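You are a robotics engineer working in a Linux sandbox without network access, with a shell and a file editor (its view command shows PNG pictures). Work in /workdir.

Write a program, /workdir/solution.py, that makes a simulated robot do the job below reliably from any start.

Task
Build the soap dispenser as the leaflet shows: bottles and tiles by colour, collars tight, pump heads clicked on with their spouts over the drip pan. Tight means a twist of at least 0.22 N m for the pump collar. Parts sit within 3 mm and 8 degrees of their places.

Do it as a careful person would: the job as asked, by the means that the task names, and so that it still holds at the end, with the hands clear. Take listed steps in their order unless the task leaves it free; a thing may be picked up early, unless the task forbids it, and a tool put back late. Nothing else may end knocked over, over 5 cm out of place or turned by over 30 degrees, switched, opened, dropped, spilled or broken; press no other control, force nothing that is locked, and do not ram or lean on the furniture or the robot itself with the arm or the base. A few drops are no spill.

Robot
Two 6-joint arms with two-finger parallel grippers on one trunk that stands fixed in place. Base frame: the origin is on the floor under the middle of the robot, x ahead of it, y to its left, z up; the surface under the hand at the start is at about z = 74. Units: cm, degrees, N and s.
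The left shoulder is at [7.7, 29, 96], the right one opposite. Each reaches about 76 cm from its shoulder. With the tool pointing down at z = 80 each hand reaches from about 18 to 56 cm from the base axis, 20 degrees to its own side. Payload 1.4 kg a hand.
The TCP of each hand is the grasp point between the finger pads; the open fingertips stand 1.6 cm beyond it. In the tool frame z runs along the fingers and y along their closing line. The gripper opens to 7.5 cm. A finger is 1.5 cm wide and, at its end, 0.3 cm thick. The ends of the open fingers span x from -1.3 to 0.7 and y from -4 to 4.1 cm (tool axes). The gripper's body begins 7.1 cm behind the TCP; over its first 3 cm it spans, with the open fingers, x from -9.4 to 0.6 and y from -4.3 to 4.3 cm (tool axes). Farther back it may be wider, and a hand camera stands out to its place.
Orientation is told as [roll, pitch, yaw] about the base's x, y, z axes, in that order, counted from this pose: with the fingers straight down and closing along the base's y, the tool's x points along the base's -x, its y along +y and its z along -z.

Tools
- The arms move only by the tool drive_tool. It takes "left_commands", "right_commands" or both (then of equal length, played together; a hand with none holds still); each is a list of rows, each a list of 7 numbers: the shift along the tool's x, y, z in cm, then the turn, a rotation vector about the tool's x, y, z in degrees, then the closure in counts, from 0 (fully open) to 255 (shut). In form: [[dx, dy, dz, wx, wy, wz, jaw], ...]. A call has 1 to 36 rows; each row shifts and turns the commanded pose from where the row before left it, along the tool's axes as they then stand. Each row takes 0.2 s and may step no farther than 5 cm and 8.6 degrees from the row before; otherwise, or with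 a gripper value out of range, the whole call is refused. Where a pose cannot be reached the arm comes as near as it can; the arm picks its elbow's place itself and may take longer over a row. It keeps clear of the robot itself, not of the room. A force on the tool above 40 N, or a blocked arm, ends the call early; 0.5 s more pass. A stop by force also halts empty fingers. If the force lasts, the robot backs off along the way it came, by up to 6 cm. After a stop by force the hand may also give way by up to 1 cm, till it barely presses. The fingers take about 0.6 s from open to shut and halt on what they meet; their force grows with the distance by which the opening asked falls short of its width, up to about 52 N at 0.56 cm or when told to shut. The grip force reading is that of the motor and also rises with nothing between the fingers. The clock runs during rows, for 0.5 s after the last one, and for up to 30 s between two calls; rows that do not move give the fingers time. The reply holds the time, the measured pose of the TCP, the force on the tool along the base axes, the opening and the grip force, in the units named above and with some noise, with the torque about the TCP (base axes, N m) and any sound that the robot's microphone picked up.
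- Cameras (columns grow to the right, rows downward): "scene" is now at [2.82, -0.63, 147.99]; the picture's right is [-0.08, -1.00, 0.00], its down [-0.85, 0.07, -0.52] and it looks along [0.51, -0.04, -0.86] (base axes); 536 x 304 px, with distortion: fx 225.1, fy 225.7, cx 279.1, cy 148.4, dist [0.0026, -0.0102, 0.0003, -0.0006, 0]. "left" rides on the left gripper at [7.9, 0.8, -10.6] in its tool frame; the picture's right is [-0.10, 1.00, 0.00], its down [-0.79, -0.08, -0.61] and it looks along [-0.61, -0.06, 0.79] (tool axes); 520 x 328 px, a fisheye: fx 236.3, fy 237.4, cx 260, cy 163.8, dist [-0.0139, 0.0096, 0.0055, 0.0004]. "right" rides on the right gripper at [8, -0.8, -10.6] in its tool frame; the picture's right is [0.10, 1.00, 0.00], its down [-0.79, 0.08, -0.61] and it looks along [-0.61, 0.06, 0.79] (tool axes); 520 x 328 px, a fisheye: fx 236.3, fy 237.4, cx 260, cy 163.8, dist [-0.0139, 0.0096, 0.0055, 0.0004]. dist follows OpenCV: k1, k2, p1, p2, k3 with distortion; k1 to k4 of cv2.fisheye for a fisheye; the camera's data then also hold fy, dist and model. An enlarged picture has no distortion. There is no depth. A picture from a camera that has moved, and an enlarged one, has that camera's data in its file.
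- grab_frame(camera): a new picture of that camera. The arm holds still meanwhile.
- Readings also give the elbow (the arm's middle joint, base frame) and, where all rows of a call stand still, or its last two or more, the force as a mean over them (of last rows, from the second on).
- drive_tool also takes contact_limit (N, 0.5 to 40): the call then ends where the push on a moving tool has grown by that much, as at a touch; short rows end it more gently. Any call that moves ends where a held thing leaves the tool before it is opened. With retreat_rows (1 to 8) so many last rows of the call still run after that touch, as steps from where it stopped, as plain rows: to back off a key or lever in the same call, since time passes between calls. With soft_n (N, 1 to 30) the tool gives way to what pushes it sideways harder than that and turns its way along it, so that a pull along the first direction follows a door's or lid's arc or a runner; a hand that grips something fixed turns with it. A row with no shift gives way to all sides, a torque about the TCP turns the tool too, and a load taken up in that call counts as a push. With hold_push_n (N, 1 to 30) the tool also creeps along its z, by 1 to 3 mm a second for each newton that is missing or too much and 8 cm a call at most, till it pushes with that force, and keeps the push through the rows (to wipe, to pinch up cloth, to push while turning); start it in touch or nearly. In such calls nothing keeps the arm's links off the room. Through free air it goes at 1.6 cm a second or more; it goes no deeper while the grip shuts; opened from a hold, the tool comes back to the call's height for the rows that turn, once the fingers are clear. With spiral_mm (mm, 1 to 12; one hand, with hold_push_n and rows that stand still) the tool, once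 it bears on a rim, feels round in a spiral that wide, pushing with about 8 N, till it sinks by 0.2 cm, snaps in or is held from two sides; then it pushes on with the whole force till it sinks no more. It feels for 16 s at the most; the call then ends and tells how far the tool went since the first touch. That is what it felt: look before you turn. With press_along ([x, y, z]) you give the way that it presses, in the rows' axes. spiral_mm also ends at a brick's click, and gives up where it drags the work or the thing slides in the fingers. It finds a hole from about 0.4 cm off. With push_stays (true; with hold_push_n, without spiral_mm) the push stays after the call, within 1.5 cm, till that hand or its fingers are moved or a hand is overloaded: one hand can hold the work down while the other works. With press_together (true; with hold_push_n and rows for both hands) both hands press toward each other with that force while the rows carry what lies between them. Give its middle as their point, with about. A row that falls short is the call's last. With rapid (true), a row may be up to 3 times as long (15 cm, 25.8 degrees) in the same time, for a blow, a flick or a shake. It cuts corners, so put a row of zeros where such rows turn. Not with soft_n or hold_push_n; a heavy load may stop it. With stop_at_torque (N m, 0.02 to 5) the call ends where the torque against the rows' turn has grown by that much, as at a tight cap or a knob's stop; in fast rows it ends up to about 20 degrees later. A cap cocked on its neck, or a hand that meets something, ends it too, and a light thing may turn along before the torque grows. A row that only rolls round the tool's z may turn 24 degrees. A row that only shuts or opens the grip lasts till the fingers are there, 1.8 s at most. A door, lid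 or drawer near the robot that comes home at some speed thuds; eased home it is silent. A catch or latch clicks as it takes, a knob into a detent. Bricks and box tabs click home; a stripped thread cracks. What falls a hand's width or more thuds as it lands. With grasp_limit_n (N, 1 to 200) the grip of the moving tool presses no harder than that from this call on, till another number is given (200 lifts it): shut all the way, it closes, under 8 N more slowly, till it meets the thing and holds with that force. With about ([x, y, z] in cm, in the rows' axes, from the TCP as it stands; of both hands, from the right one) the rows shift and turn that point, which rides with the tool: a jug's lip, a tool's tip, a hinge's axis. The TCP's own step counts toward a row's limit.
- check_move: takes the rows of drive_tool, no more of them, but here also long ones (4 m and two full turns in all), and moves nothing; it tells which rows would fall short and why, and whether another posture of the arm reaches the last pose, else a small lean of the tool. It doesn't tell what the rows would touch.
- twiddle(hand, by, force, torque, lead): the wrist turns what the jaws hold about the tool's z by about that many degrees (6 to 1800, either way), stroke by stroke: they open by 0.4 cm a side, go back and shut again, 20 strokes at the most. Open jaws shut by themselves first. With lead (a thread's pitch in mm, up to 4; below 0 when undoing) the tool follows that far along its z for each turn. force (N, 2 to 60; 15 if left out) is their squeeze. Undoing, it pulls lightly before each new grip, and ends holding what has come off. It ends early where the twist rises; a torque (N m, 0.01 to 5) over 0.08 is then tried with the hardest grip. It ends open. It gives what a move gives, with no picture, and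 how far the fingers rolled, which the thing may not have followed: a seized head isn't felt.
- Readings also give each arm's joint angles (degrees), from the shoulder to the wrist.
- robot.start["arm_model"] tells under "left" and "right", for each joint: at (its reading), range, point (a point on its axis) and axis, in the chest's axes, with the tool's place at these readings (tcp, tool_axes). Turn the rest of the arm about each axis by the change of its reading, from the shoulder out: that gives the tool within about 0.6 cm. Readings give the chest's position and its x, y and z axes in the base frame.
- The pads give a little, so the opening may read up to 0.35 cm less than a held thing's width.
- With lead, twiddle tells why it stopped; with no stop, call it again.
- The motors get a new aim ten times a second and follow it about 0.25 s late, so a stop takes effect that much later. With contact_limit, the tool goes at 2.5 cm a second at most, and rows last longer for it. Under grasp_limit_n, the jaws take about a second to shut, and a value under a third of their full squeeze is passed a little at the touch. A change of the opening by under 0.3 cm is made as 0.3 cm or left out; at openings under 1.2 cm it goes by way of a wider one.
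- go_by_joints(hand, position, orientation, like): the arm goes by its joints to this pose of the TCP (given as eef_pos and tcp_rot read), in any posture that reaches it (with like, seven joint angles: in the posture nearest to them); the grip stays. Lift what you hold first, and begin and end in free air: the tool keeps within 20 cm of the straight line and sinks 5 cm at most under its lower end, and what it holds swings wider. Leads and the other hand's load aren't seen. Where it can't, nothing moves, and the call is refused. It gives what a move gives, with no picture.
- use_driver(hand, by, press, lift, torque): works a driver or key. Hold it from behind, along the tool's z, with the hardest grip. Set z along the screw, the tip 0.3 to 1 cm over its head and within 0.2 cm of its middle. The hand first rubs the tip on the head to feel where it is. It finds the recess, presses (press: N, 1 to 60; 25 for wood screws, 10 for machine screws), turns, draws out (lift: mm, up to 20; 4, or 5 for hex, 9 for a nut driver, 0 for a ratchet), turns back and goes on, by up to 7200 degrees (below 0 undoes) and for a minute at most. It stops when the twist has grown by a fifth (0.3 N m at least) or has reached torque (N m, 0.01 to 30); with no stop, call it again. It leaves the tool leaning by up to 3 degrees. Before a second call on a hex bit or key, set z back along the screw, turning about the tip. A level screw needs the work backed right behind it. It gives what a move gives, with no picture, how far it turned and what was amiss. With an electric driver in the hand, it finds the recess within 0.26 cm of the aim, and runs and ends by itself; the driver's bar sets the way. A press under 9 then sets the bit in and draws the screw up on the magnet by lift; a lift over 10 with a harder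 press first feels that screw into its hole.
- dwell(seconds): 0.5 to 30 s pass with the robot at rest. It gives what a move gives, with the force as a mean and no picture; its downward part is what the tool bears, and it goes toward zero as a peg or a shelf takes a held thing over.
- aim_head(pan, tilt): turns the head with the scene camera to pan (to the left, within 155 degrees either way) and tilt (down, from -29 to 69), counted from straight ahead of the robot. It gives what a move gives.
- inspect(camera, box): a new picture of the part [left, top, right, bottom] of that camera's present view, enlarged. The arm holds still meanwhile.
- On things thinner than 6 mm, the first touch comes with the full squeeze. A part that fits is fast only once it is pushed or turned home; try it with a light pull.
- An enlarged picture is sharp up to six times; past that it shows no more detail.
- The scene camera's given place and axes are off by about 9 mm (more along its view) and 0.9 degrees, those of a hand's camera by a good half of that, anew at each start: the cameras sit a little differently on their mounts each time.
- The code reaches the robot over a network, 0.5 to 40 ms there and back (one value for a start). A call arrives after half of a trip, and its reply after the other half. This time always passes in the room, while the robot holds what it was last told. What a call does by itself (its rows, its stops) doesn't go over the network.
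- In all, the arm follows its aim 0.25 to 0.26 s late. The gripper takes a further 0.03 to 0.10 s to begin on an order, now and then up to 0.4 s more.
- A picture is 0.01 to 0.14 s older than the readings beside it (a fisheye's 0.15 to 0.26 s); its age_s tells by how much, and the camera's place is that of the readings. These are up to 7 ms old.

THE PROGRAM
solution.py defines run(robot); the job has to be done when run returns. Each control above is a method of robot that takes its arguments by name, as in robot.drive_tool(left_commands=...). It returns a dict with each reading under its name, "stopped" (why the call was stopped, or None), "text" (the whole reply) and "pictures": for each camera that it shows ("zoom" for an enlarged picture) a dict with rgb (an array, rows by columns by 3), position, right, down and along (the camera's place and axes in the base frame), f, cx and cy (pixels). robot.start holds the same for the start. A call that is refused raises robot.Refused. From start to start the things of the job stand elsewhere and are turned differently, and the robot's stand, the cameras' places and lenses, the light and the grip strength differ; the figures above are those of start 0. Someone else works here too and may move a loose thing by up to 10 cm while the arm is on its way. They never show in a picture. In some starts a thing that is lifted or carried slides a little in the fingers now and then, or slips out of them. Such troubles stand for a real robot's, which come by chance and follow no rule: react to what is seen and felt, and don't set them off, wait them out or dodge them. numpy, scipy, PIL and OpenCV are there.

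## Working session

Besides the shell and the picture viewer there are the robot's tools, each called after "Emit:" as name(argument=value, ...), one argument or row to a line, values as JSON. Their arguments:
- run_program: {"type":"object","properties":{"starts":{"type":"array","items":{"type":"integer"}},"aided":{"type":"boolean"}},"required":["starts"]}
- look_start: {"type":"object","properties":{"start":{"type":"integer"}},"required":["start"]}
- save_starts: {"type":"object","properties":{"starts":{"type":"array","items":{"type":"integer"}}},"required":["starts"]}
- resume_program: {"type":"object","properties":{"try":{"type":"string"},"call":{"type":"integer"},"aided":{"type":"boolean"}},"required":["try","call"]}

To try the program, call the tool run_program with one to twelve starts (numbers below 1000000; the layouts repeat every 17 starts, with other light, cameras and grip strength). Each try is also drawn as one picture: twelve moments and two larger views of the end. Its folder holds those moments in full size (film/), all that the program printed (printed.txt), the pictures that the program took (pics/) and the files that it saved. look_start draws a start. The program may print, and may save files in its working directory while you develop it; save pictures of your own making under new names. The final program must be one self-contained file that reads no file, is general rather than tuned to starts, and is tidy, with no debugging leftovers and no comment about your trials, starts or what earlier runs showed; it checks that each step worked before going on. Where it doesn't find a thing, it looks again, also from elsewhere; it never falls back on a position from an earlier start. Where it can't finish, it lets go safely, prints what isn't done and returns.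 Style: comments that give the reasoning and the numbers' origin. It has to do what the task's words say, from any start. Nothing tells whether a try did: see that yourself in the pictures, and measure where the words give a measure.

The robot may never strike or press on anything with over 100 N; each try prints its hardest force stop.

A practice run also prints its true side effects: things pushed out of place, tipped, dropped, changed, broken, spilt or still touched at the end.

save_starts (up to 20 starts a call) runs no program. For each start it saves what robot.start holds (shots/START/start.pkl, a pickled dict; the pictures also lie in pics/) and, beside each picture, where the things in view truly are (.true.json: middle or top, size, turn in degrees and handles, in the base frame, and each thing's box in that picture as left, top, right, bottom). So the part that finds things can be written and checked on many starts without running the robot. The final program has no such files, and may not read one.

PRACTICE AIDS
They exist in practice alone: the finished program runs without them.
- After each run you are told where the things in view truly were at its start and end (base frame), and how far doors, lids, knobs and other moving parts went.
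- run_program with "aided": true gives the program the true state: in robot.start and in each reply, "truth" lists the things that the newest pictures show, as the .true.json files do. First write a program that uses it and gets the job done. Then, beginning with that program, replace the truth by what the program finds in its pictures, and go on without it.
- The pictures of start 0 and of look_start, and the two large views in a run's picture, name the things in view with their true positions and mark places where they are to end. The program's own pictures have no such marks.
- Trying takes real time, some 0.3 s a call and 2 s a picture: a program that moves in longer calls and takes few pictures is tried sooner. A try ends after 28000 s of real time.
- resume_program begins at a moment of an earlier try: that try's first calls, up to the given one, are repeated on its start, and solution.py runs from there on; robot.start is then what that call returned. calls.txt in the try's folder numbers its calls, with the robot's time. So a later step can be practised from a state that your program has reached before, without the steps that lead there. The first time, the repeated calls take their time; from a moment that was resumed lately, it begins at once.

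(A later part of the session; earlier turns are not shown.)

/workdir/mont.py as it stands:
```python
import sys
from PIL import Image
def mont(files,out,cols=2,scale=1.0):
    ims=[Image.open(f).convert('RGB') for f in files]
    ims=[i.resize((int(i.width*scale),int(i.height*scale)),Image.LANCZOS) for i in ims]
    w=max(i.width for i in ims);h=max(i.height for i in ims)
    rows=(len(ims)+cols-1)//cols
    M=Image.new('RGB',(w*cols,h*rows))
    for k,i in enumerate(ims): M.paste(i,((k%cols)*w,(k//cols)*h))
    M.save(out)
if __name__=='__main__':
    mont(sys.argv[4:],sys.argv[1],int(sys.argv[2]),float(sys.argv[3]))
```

View /workdir/start0/pics/000_scene.png

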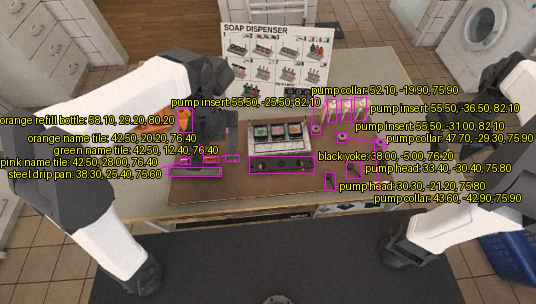

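```bash
cd /workdir && ls runs/010_start2 | head -30; ls runs/010_start2/pics | wc -l; cut -c1-230 runs/010_start2/say.txt | sed -n 45,125p; cat tmp/e7.py | head -40; ls pics runs/002_start0/pics | head -40
```

```text
calls.txt
ck126.pkl
ck136.pkl
ck32.pkl
ck79.pkl
ck89.pkl
f001.jpg
f001.pkl
f002.jpg
f002.pkl
f003.jpg
f003.pkl
f004.jpg
f004.pkl
f005.jpg
f005.pkl
f006.jpg
f006.pkl
f007.jpg
f007.pkl
f008.jpg
f008.pkl
f009.jpg
f009.pkl
f010.jpg
f010.pkl
f011.jpg
f011.pkl
f012.jpg
f012.pkl
142
49    > l 5 [37.5  17.37 79.85] lag [-0.03 -0.06  0.12] [ 0.   -0.33 -0.24] F [-0.8  0.   2.6] M [ 0.02  0.01 -0.01] w 2.13 0.1   
50    > l 2 [37.56 17.34 79.75] lag [ 0.02 -0.12  0.03] [ 0.05 -0.13 -0.18] F [-2.8  1.8  0.1] M [ 0.01 -0.02 -0.02] w 2.13 0.1   
50 locate left [ 0.07  0.06 -0.    0.08  0.04  0.3 ] sd [0.19 0.16 0.11] [0.01 0.01 0.01] 0.83 234 [f013]
50 measure green tile [-0.03 -0.15 -0.12 -0.09  0.11  0.11] [0.01 0.04 0.05 0.36 0.11 0.07] 0.67 83 [f014]
51    > l 3 [37.5  17.25 77.9 ] lag [0.04 0.03 0.1 ] [ 0.24 -0.09 -0.32] F [-0.7 -0.3  1.4] M [ 0.03 -0.02 -0.01] w 2.13 0.1   
52    > l 2 [37.5  17.24 77.83] lag [ 0.02 -0.01  0.03] [ 0.05 -0.12 -0.22] F [1.1 0.  0.8] M [ 0.03  0.   -0.02] w 2.13 0.0   
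54    > l 2 [37.56 17.26 77.81] lag [0.08 0.01 0.01] [-0.06 -0.22 -0.12] F [-1.85  0.69  0.7 ] M [ 0.   -0.02  0.02] w 0.44 30.5 {'grasp_limit_n': 30}  
56    > l 5 [37.51 17.23 80.74] lag [-0.07 -0.07 -0.09] [-0.11  0.18 -0.  ] F [-0.13  0.21 -1.25] M [ 0.03 -0.03 -0.01] w 0.44 30.3   
56 locate left [ 0.    0.09  0.09 -0.14 -0.01  0.42] sd [0.18 0.15 0.13] [0.01 0.02 0.02] 0.87 331 [f015]
56 measure green tile [-0.31 -0.11  0.3   0.41  1.19  1.86] [0.1  0.01 0.15 0.16 1.01 0.22] 0.9 62 [f016]
56 travel left [43.79  6.95 82.16] rise 2 lack 0.1 
58    > l 10 [43.69  6.83 82.21] lag [-0.13 -0.07  0.05] [-0.14 -0.01  0.18] F [ 0.6  -0.63  1.19] M [0.01 0.06 0.01] w 0.44 30.7   
58 locate left [-0.1   0.01 -0.35  0.26  0.03  0.09] sd [0.23 0.21 0.24] [0.01 0.01 0.01] 0.81 814 [f017]
58 measure green tile [ 0.06  0.05 -0.04 -1.01  0.44 -1.76] [0.06 0.01 0.1  0.15 1.14 0.28] 0.78 43 [f018]
60    > l 3 [43.77  6.87 81.02] lag [-0.01 -0.    0.04] [ 0.4  -0.11  0.32] F [-1.5  0.2  0.9] M [0.02 0.   0.  ] w 0.44 30.2   
61    > l 2 [43.71  6.97 80.78] lag [-0.04  0.07 -0.2 ] [0.2  0.02 0.  ] F [ 3.3 -2.6 -0.9] M [ 0.03 -0.01  0.02] w 0.44 30.4   
62    > l 2 [43.83  6.91 80.96] lag [ 0.08  0.01 -0.02] [-0.04 -0.21 -0.1 ] F [ 0.6 -1.6  0. ] M [ 0.05 -0.02  0.  ] w 0.44 29.8   
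63    > l 2 [43.86  6.85 81.11] lag [ 0.1  -0.07  0.13] [-0.11 -0.13 -0.19] F [-3.2  1.8  0.1] M [ 0.03 -0.01 -0.01] w 0.44 30.3   
63 locate left [ 0.04  0.04  0.05 -0.08  0.16  0.08] sd [0.15 0.16 0.11] [0.   0.01 0.01] 0.8 744 [f019]
63 measure green tile [-0.09 -0.04  0.02  1.81 -5.13  0.88] [0.06 0.01 0.09 0.13 1.15 0.26] 0.73 43 [f020]
63 align [ 0.01 -0.34  0.21 -5.32  1.82 -0.92] 
64    > l 4 [43.77  6.91 81.03] lag [-0.   -0.01  0.  ] [-0.61  0.36 -0.16] F [-3.7  3.9 -1.1] M [-0.02  0.04 -0.05] w 0.44 30.2   
65    > l 2 [43.71  6.99 81.04] lag [-0.06  0.07  0.03] [-0.11  0.22  0.11] F [-3.7  3.2  0. ] M [-0.04  0.   -0.05] w 0.44 30.0   
66    > l 2 [43.79  6.92 80.97] lag [-0.01  0.03 -0.07] [-0.14  0.04  0.09] F [ 1.2 -0.3  0.4] M [-0.02  0.06 -0.03] w 0.44 29.8   
67    > l 2 [43.78  6.9  81.03] lag [ 0.01 -0.02  0.03] [ 0.08  0.01 -0.02] F [-0.1  2.2 -0.7] M [-0.03  0.01 -0.03] w 0.44 30.2   
67 locate left [ 0.12  0.21 -0.05  0.08 -0.02  0.33] sd [0.15 0.15 0.12] [0.   0.01 0.01] 0.8 684 [f021]
67 measure green tile [ 0.04 -0.01  0.04 -0.49 -2.06 -0.08] [0.05 0.01 0.06 0.1  1.05 0.14] 0.74 57 [f022]
67 align [ 0.14  0.15 -0.05 -1.89 -0.53  0.32] 
68    > l 2 [43.72  6.81 81.05] lag [-0.04 -0.01 -0.  ] [-0.19  0.08 -0.21] F [-3.8  2.5  0.4] M [-0.05  0.03  0.  ] w 0.44 30.2   
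69    > l 2 [43.79  6.78 81.08] lag [ 0.05 -0.    0.04] [-0.01  0.07  0.06] F [-2.3  2.8  0.3] M [-0.04  0.01 -0.02] w 0.44 29.8   
70    > l 2 [43.83  6.75 81.12] lag [ 0.02 -0.06  0.03] [ 0.1   0.22 -0.02] F [-3.6  2.2  0.3] M [-0.06  0.01 -0.01] w 0.44 30.3   
71    > l 2 [43.65  6.94 80.82] lag [-0.17  0.03 -0.22] [ 0.19  0.01 -0.05] F [ 8.7 -6.4 -1.9] M [-0.03  0.11  0.01] w 0.44 30.5   
71 locate left [ 0.05 -0.05  0.08 -0.11 -0.    0.04] sd [0.15 0.14 0.15] [0.   0.01 0.01] 0.77 677 [f023]
71 measure green tile [-0.02 -0.01  0.05  0.16 -0.98  0.35] [0.06 0.01 0.07 0.1  0.94 0.25] 0.69 42 [f024]
71 align [-0.11 -0.01 -0.18 -0.89  0.2  -0.27] 
72    > l 2 [43.82  6.84 81.15] lag [ 0.05 -0.    0.07] [-0.02 -0.35  0.09] F [-3.3  4.2  0.5] M [-0.04  0.01  0.03] w 0.44 30.3   
73    > l 2 [43.83  6.81 81.15] lag [ 0.02 -0.05  0.07] [-0.   -0.27  0.4 ] F [-3.6  2.9 -1.2] M [-0.01 -0.06  0.  ] w 0.44 29.7   
74    > l 2 [43.81  6.88 81.12] lag [0.03 0.02 0.07] [-0.07  0.01 -0.06] F [ 1.2 -1.  -0.1] M [ 0.    0.   -0.01] w 0.44 30.3   
75    > l 2 [43.86  6.82 80.99] lag [ 0.1  -0.03 -0.03] [ 0.13  0.26 -0.37] F [-3.6  3.   0.6] M [-0.02 -0.01 -0.02] w 0.44 29.8   
75 locate left [-0.01  0.03 -0.1   0.14 -0.02 -0.17] sd [0.12 0.12 0.12] [0.   0.01 0.01] 0.79 676 [f025]
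75 measure green tile [ 0.05  0.02 -0.02 -0.25  7.23 -0.01] [0.07 0.01 0.1  0.12 0.89 0.08] 0.76 68 [f026]
75 align [ 0.06  0.42 -0.19  7.48  0.08 -0.15] 
77    > l 5 [43.57  6.96 80.95] lag [-0.17  0.1  -0.15] [ 0.53 -0.12  0.24] F [ 6.6 -5.4 -0.7] M [0.06 0.01 0.03] w 0.44 30.4   
78    > l 2 [43.77  6.85 81.07] lag [-0.   -0.04  0.  ] [0.03 0.02 0.01] F [ 5.1 -4.2 -1. ] M [-0.01  0.11  0.05] w 0.44 30.7   
79    > l 2 [43.76  6.85 81.05] lag [-0.04 -0.02 -0.04] [0.1  0.21 0.01] F [ 0.9 -0.9  0.4] M [ 0.   -0.03  0.02] w 0.44 30.4   
80    > l 2 [43.68  6.99 80.96] lag [-0.11  0.08 -0.12] [-0.03  0.16  0.01] F [ 3.4 -2.2 -0.3] M [-0.03  0.02 -0.01] w 0.44 30.2   
80 locate left [ 0.03  0.05 -0.08  0.    0.04 -0.21] sd [0.18 0.18 0.15] [0.   0.01 0.01] 0.81 718 [f027]
80 measure green tile [-0.04 -0.    0.04  0.32  0.11  0.06] [0.06 0.01 0.1  0.16 1.04 0.12] 0.55 41 [f028]
80 align [-0.11  0.12 -0.22  0.15  0.5  -0.26] 
80 TRUTH [('green name tile', [43.7, 7.1, 79.6], -89.0, 1), ('pink name tile', [37.5, 33.0, 76.4], -90.0, 0), ('orange name tile', [37.5, 25.2, 76.4], -90.0, 0)] 
80 CHECKPOINT 79 aligned 
82    > l 5 [43.75  6.95 80.49] lag [-0.01 -0.02  0.14] [-0.18  0.06 -0.2 ] F [-0.08  0.38  1.26] M [-0.03  0.04 -0.01] w 0.44 29.9   
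84    > l 5 [43.75  6.94 80.13] lag [-0.01  0.01  0.07] [-0.09  0.06 -0.09] F [-0.48  0.97  1.67] M [-0.02  0.06  0.01] w 0.44 30.0   
85    > l 4 [43.77  7.   80.07] lag [0.   0.07 0.26] [ 0.2  -0.16 -0.09] F [ 2.56 -2.38  5.37] M [0.07 0.03 0.01] w 0.44 29.9   
85 locate left [-0.04 -0.03  0.01  0.03 -0.05  0.17] sd [0.28 0.28 0.24] [0.   0.01 0.01] 0.82 717 [f029]
85 measure green tile [-0.08  0.03 -0.1   0.74 -2.97 -1.33] [0.07 0.01 0.09 0.16 1.36 0.3 ] 0.57 29 [f030]
85 seated [-0.04 -0.18  0.24 -2.77  0.51  1.33] 
86    > l 2 [43.7   7.04 79.94] lag [-0.02  0.13  0.19] [ 0.2  -0.16 -0.19] F [ 0.24 -0.44  3.05] M [0.03 0.05 0.02] w 1.25 0.0   
88    > l 6 [43.72  7.   83.71] lag [ 0.04 -0.04 -0.26] [-0.01 -0.02 -0.  ] F [ 0.57 -0.12 -1.7 ] M [ 0.06  0.01 -0.01] w 1.25 0.1   
88 locate left [-0.03  0.    0.02  0.05 -0.05  0.15] sd [0.16 0.16 0.14] [0.01 0.01 0.01] 0.77 748 [f031]
88 measure green tile [ 0.01  0.   -0.12  2.47 -0.43  1.45] [0.01 0.13 0.14 1.13 0.18 0.11] 0.81 62 [f032]
88 RESULT green tile [ 0.01  0.   -0.12  2.47 -0.43  1.45] 
88 TRUTH [('green name tile', [43.7, 6.8, 78.4], -90.0, 12), ('pink name tile', [37.5, 33.0, 76.4], -90.0, 0), ('orange name tile', [37.5, 25.2, 76.4], -90.0, 0)] 
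88 CHECKPOINT 89 pink tile 
88 ===== pink tile left 10.0 2.22 
88 travel left [37.38 33.   83.04] rise 5 lack 0.1 
93    > l 20 [37.3  32.96 83.03] lag [-0.1  -0.01 -0.04] [-0.01  0.01  0.11] F [0.81 0.18 1.08] M [0.02 0.03 0.  ] w 5.98 0.2   
93 locate left [-0.03 -0.07  0.01 -0.74 -0.33  0.09] sd [0.26 0.17 0.16] [0.02 0.01 0.04] 0.74 240 [f033]
93 measure pink tile [ 0.04 -0.   -0.04  0.07 -0.38 -0.16] [0.01 0.   0.01 0.11 0.36 0.13] 0.99 101 [f034]
95    > l 5 [37.39 32.94 79.83] lag [ 0.02 -0.1   0.04] [-0.25  0.05  0.32] F [-0.5 -0.2  1.5] M [-0.04  0.03 -0.03] w 5.98 0.1   
95 locate left [ 0.02 -0.    0.   -0.07 -0.09 -0.11] sd [0.17 0.12 0.1 ] [0.02 0.01 0.03] 0.73 206 [f035]
95 measure pink tile [ 0.01 -0.   -0.01 -0.05  0.08 -0.1 ] [0.01 0.   0.01 0.11 0.32 0.15] 1.0 107 [f036]
96    > l 3 [37.38 32.95 77.97] lag [-0.01 -0.09 -0.02] [-0.1   0.04  0.1 ] F [ 0.2 -0.1  1.9] M [-0.03 -0.03  0.  ] w 5.98 0.1   
98    > l 2 [37.36 33.   77.94] lag [-0.03 -0.04 -0.04] [0.1  0.02 0.13] F [ 0.42 -0.05  0.31] M [-0.01 -0.01 -0.04] w 4.32 28.0 {'grasp_limit_n': 30}  
99    > l 5 [37.35 33.02 80.74] lag [ 0.02 -0.03 -0.19] [ 0.    0.07 -0.1 ] F [ 0.43  0.12 -2.35] M [-0.01 -0.05 -0.02] w 4.32 27.9   
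99 locate left [ 0.07  0.06  0.02 -0.16 -0.07 -0.16] sd [0.2  0.12 0.11] [0.02 0.01 0.03] 0.71 256 [f037]
99 measure pink tile [ 0.03  0.05 -0.01  1.6  -1.89  0.84] [0.02 0.01 0.02 0.22 0.16 0.17] 1.0 135 [f038]
99 travel left [43.57 -0.07 81.78] rise 12 lack 0.1 
105    > l 22 [43.35 -0.13 81.77] lag [-0.14 -0.09  0.08] [-0.17 -0.11 -0.07] F [-0.08  0.08  1.25] M [0.   0.02 0.01] w 4.32 28.1   
105 locate left [ 0.01 -0.06 -0.04 -0.08 -0.08 -0.05] sd [0.2 0.2 0.2] [0.01 0.01 0.01] 0.85 1089 [f039]
105 measure pink tile [ 0.01  0.01 -0.01  0.11  0.22  0.1 ] [0.02 0.01 0.02 0.22 0.16 0.17] 1.0 134 [f040]
def run(robot):
    robot = Counted(robot); job = Job(robot); truth_setup(job, robot.start['truth'])
    h = job.hands[0]; ch = h.chain
    cmd = h.reading.copy(); qc = h.motors.copy(); LOG = []
    def go(qs, still, tag):
        nonlocal cmd, qc
        S = ch.fk(np.array([qc, *qs])); steps = [*untwist(inv(S[:-1]) @ S[1:])] + [np.zeros(6)] * still
        r = robot.drive_tool(left_commands=[[*map(float, s), 0] for s in steps]); h.take(r)
        if len(qs): qc = qs[-1]
        note(tag, len(qs), still, 'e', h.motors - qc, 'p', h.reading[:3, 3] - ch.fk(qc)[:3, 3], 'F', h.force)
    q0 = ch.ik(tool((46, 8, 90), -20, 25))[0]
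    go(np.linspace(qc, q0, 25)[1:], 1, 'far')
    for k in range(4): go([], 1, 'still')
    for k in range(2): go([], 10, 'still')
    h.take(robot.dwell(seconds=5)); note('dwell', h.motors - qc)
    T0 = ch.fk(q0)
    for d in ((0.1, 0, 0), (0.2, 0, 0), (0.1, 0, 0), (0.1, 0.1, 0), (0.1, 0.2, 0), (0.1, 0, 0), (0.1, 0, -0.2), (0.1, 0, 0)):
        go([ch.ik(pose(d) @ T0, qc)[0]], 1, str(d)); go([], 3, 'still')
    for rep in range(2):
      for pace in (1.0, 0.25, 0.08):
        go([ch.ik(up(z) @ T0, qc)[0] for z in (1, 2)], 1, 'up')
        go([ch.ik(up(z) @ T0, qc)[0] for z in np.arange(2 - pace, -1e-6, -pace)], 1, f'down{pace}'); go([], 5, 'still')
pics:

runs/002_start0/pics:
000_left.json
000_left.png
000_right.json
000_right.png
000_scene.json
000_scene.png
001_zoom.json
001_zoom.png
002_zoom.json
002_zoom.png
003_zoom.json
003_zoom.png
004_zoom.json
004_zoom.png
005_zoom.json
005_zoom.png
006_zoom.json
006_zoom.png
007_zoom.json
007_zoom.png
008_zoom.json
008_zoom.png
```

```bash
cd /workdir && cut -c1-150 runs/009_start2/say.txt | tail -28; cut -c1-230 runs/010_start2/say.txt | sed -n 126,175p
```

```text
0 (0.1, 0.1, 0) 1 1 e [ 0.07  0.3  -0.4   0.5  -0.    0.37] p [-0.07 -0.06 -0.07] F [ 2.9 -1.2  0.5] 
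0 still 0 3 e [ 0.07  0.3  -0.4   0.5  -0.    0.37] p [-0.07 -0.06 -0.07] F [ 2.55 -1.5   0.2 ] 
0 (0.1, 0.2, 0) 1 1 e [ 0.07  0.35 -0.47  0.52 -0.    0.36] p [-0.05 -0.07 -0.07] F [ 0.9 -0.3 -1.1] 
0 still 0 3 e [ 0.07  0.35 -0.47  0.52 -0.    0.36] p [-0.05 -0.07 -0.07] F [ 0.94 -0.76 -0.63] 
0 (0.1, 0, 0) 1 1 e [ 0.04  0.15 -0.35  0.29 -0.06  0.13] p [ 0.01 -0.07  0.04] F [-3.   1.3  0.1] 
0 still 0 3 e [ 0.04  0.15 -0.35  0.29 -0.06  0.13] p [ 0.01 -0.07  0.04] F [-2.72  1.5  -0.39] 
0 (0.1, 0, -0.2) 1 1 e [ 0.07  0.17 -0.65  0.68 -0.06  0.17] p [-0.01 -0.09  0.15] F [0.2 0.5 1.9] 
0 still 0 3 e [ 0.07  0.17 -0.65  0.68 -0.06  0.17] p [-0.01 -0.09  0.15] F [-0.2   0.55  1.23] 
0 (0.1, 0, 0) 1 1 e [ 0.09  0.25 -0.36  0.3  -0.05  0.18] p [-0.02 -0.1  -0.03] F [-1.4  1.4 -0.2] 
0 still 0 3 e [ 0.08  0.27 -0.38  0.31 -0.05  0.18] p [-0.01 -0.1  -0.03] F [-1.94  1.58 -0.38] 
0 up 2 1 e [-0.03  0.3  -0.18  0.17 -0.12  0.08] p [-0.01 -0.01 -0.15] F [-0.6  0.9 -3.9] 
0 down1.0 2 1 e [ 0.08 -0.01 -0.43  0.63 -0.05  0.18] p [-0.08 -0.06  0.17] F [-0.8  0.2  1.4] 
0 still 0 5 e [ 0.08 -0.01 -0.43  0.63 -0.05  0.18] p [-0.08 -0.06  0.17] F [0.13 0.18 1.26] 
0 up 2 1 e [-0.01  0.31 -0.27  0.25 -0.11  0.1 ] p [-0.01 -0.03 -0.12] F [ 1.4 -1.4 -1.7] 
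0 down0.25 8 1 e [ 0.05  0.11 -0.36  0.54 -0.08  0.15] p [-0.08 -0.04  0.05] F [ 1.3 -0.9  1.2] 
0 still 0 5 e [ 0.05  0.12 -0.35  0.52 -0.08  0.15] p [-0.08 -0.04  0.04] F [ 0.96 -0.02  1.02] 
0 up 2 1 e [ 0.05  0.29 -0.26  0.26 -0.12  0.07] p [-0.04 -0.07 -0.11] F [ 0.6  0.  -1.2] 
0 down0.08 25 1 e [ 0.02  0.09 -0.56  0.66 -0.08  0.12] p [-0.02 -0.04  0.16] F [0.7 0.5 0.8] 
0 still 0 5 e [ 0.02  0.09 -0.56  0.66 -0.08  0.12] p [-0.02 -0.04  0.16] F [0.43 0.04 1.08] 
0 up 2 1 e [-0.06  0.35 -0.27  0.21 -0.13  0.05] p [ 0.02 -0.   -0.14] F [ 0.2 -0.1 -2.3] 
0 down1.0 2 1 e [-0.01  0.07 -0.62  0.74 -0.09  0.09] p [-0.01 -0.02  0.2 ] F [0.2 0.2 1.6] 
0 still 0 5 e [-0.01  0.07 -0.62  0.74 -0.09  0.09] p [-0.01 -0.02  0.2 ] F [-0.2  -0.05  1.46] 
0 up 2 1 e [-0.03  0.23 -0.19  0.25 -0.12  0.08] p [-0.03 -0.   -0.1 ] F [-0.4  0.3 -2.7] 
0 down0.25 8 1 e [ 0.02  0.1  -0.45  0.55 -0.08  0.12] p [-0.03 -0.04  0.11] F [0.1 0.5 1.4] 
0 still 0 5 e [ 0.02  0.1  -0.45  0.55 -0.08  0.12] p [-0.03 -0.04  0.11] F [-0.07  0.09  1.12] 
0 up 2 1 e [ 0.08  0.33 -0.31  0.17 -0.1   0.08] p [ 0.   -0.11 -0.1 ] F [ 1.3  0.  -0.4] 
0 down0.08 25 1 e [ 0.03  0.13 -0.72  0.78 -0.08  0.13] p [ 0.   -0.06  0.2 ] F [-1.4  0.7  2. ] 
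0 still 0 5 e [ 0.03  0.13 -0.72  0.78 -0.08  0.13] p [ 0.   -0.06  0.2 ] F [-0.14 -0.05  1.28] 
106    > l 3 [43.52 -0.15 80.69] lag [-0.01 -0.03  0.06] [ 0.18 -0.27  0.13] F [ 0.6 -1.1  1. ] M [ 0.02 -0.01  0.05] w 4.32 28.2   
107    > l 2 [43.65 -0.16 80.66] lag [ 0.09 -0.02  0.04] [ 0.16 -0.27  0.22] F [-4.3  2.7 -0.4] M [-0.02  0.01  0.06] w 4.32 27.9   
108    > l 2 [43.64 -0.06 80.68] lag [0.09 0.   0.04] [ 0.08 -0.08 -0.08] F [-4.1  2.4  0.3] M [ 0.03 -0.01  0.02] w 4.32 28.1   
109    > l 2 [43.57 -0.05 80.54] lag [-0.02 -0.   -0.08] [ 0.    0.03 -0.13] F [-8.   6.2  0.2] M [-0.07  0.02 -0.05] w 4.32 27.8   
109 locate left [ 0.09  0.16 -0.06 -0.01  0.07  0.32] sd [0.12 0.12 0.1 ] [0.01 0.01 0.01] 0.85 1075 [f041]
109 measure pink tile [ 0.02  0.   -0.02  0.18 -0.27  0.11] [0.02 0.01 0.02 0.18 0.14 0.14] 0.96 120 [f042]
109 align [ 0.07  0.19 -0.12 -0.15 -0.14  0.1 ] 
110    > l 2 [43.6  -0.04 80.52] lag [-0.03  0.   -0.08] [-0.1   0.28 -0.05] F [ 6.7 -5.2 -0.7] M [ 0.04  0.07 -0.02] w 4.32 28.3   
111    > l 2 [43.66 -0.11 80.62] lag [ 0.05  0.   -0.  ] [ 0.07  0.11 -0.17] F [-1.1  1.1 -0.2] M [-0.01  0.    0.01] w 4.32 27.5   
112    > l 2 [43.68 -0.13 80.64] lag [ 0.04 -0.07  0.02] [-0.13  0.17 -0.1 ] F [-3.1  1.2 -0.5] M [0.   0.02 0.01] w 4.32 28.2   
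113    > l 2 [43.49 -0.03 80.6 ] lag [-0.1   0.06 -0.01] [ 0.07  0.06 -0.17] F [ 8.4 -7.  -0.7] M [-0.03  0.08 -0.09] w 4.32 27.8   
113 locate left [ 0.09  0.04 -0.05 -0.05  0.05 -0.03] sd [0.12 0.12 0.1 ] [0.01 0.01 0.01] 0.85 1081 [f043]
113 measure pink tile [ 0.01  0.   -0.01 -0.01 -0.05 -0.03] [0.01 0.01 0.02 0.17 0.14 0.14] 0.92 114 [f044]
113 align [-0.04  0.1  -0.04  0.04  0.08 -0.15] 
114    > l 2 [43.61 -0.05 80.67] lag [-0.01  0.02  0.07] [-0.13  0.08  0.2 ] F [-2.1  2.9  0.3] M [ 0.    0.01 -0.01] w 4.32 27.8   
115    > l 2 [43.63 -0.11 80.67] lag [ 0.02 -0.01  0.07] [-0.08 -0.1   0.17] F [-3.5  4.2 -0.4] M [-0.01 -0.01  0.03] w 4.32 27.7   
116    > l 2 [43.62 -0.11 80.67] lag [ 0.   -0.    0.08] [-0.06 -0.06  0.16] F [-4.5  2.4  0.2] M [0.01 0.02 0.03] w 4.32 27.7   
117    > l 2 [43.62 -0.11 80.67] lag [ 0.01 -0.01  0.09] [-0.08 -0.08  0.16] F [-4.   4.4 -0.3] M [-0.03  0.   -0.03] w 4.32 28.2   
117 locate left [ 0.03 -0.    0.07  0.03 -0.13 -0.25] sd [0.09 0.09 0.09] [0.01 0.01 0.01] 0.85 1089 [f045]
117 measure pink tile [ 0.    0.   -0.    0.05 -0.    0.02] [0.02 0.01 0.02 0.19 0.15 0.15] 0.98 134 [f046]
117 align [ 0.05 -0.03  0.15 -0.12 -0.2  -0.12] 
119    > l 2 [43.59 -0.07 80.55] lag [ 0.01  0.04 -0.08] [ 0.   -0.11 -0.25] F [-8.5  7.9  0. ] M [-0.08  0.02 -0.03] w 4.32 28.0   
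120    > l 2 [43.62 -0.1  80.59] lag [ 0.06 -0.01  0.01] [-0.14 -0.18 -0.27] F [-4.5  3.6  0.6] M [-0.03  0.03  0.02] w 4.32 27.3   
120 locate left [-0.02  0.02  0.03  0.04  0.03  0.02] sd [0.06 0.06 0.06] [0.01 0.01 0.01] 0.85 1098 [f047]
120 measure pink tile [-0.    0.   -0.    0.01 -0.01  0.  ] [0.02 0.01 0.02 0.18 0.15 0.15] 0.95 122 [f048]
120 align [-0.01  0.01  0.03 -0.02 -0.1  -0.11] 
120 TRUTH [('green name tile', [43.7, 6.8, 78.4], -90.0, 12), ('pink name tile', [43.7, 0.0, 79.1], -88.0, 3), ('orange name tile', [37.5, 25.2, 76.4], -90.0, 0)] 
120 CHECKPOINT 126 aligned 
121    > l 5 [43.61 -0.09 80.04] lag [0.04 0.05 0.15] [ 0.03 -0.05 -0.25] F [ 1.78 -1.58  3.19] M [ 0.05 -0.03 -0.05] w 4.32 27.9   
123    > l 5 [43.59 -0.06 79.69] lag [0.01 0.04 0.2 ] [ 0.01 -0.03 -0.59] F [ 0.57 -0.18  3.93] M [ 0.02 -0.03 -0.15] w 4.32 27.8   
124    > l 5 [43.56 -0.05 79.46] lag [0.   0.05 0.27] [ 0.03 -0.05 -0.59] F [-4.48  3.82  5.75] M [-0.06 -0.05 -0.13] w 4.32 27.8   
124 locate left [ 0.03 -0.01  0.15 -0.08 -0.13 -0.05] sd [0.28 0.28 0.25] [0.01 0.01 0.01] 0.86 1088 [f049]
124 measure pink tile [ 0.08  0.02 -0.06 -0.33  2.64  0.06] [0.03 0.01 0.04 0.45 1.66 0.37] 0.83 54 [f050]
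124 seated [-0.21  0.07  0.23  0.32  2.55 -0.42] 
126    > l 2 [43.57 -0.1  79.33] lag [0.   0.03 0.04] [-0.07 -0.04  0.09] F [-2.01  2.06  2.41] M [ 0.01  0.05 -0.03] w 5.12 0.1   
128    > l 6 [43.56 -0.14 83.04] lag [ 0.02 -0.01 -0.33] [0.05 0.06 0.06] F [-2.58  2.04 -1.09] M [-0.01 -0.02 -0.07] w 5.12 0.0   
128 locate left [ 0.03  0.04  0.01 -0.03  0.05  0.16] sd [0.16 0.16 0.15] [0.01 0.01 0.01] 0.85 1125 [f051]
128 measure pink tile [-0.07  0.    0.06 -0.17  0.48  0.72] [0.04 0.01 0.01 0.23 0.96 0.2 ] 0.89 74 [f052]
128 RESULT pink tile [-0.07  0.    0.06 -0.17  0.48  0.72] 
128 TRUTH [('green name tile', [43.7, 6.8, 78.4], -90.0, 12), ('pink name tile', [43.7, 0.0, 78.0], -89.0, 0), ('orange name tile', [37.5, 25.2, 76.4], -90.0, 0)] 
128 CHECKPOINT 136 orange tile 
128 ===== orange tile left 20.0 2.96 
128 travel left [37.26 25.2  83.01] rise 5 lack 0.1 
132    > l 15 [36.99 25.12 83.11] lag [-0.23 -0.03  0.12] [ 0.34 -0.    0.59] F [ 0.04 -0.24  1.83] M [0.08 0.02 0.02] w 6.01 0.1   
132 locate left [ 0.27 -0.08 -0.33 -0.48 -0.55 -0.65] sd [0.23 0.15 0.15] [0.01 0.01 0.02] 0.87 348 [f053]
132 measure orange tile [ 0.3  -0.07 -0.37 -0.3  -0.26 -0.47] [0.02 0.   0.01 0.12 0.41 0.17] 1.0 102 [f054]
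133    > l 5 [37.32 25.13 79.47] lag [-0.16 -0.06 -0.03] [ 0.21 -0.17  0.22] F [-1.5  0.1  3.1] M [0.06 0.08 0.07] w 6.01 0.1   
134    > l 2 [37.53 25.1  79.38] lag [-0.05 -0.05 -0.06] [0.   0.38 0.08] F [-2.   0.2  1. ] M [ 0.01 -0.05  0.01] w 6.01 0.1   
134 locate left [ 0.14 -0.05  0.   -0.28 -0.15 -0.38] sd [0.19 0.12 0.11] [0.01 0.01 0.01] 0.83 310 [f055]
134 measure orange tile [ 0.04 -0.01  0.03 -0.02 -0.04 -0.16] [0.02 0.   0.01 0.12 0.35 0.22] 1.0 109 [f056]
```

```bash
cd /workdir && rm -f tmp/a.png; python3 mont.py tmp/a.png 2 0.9 runs/010_start2/f036.jpg runs/010_start2/f038.jpg runs/010_start2/f048.jpg runs/010_start2/f052.jpg
```

```text
(no output)
```

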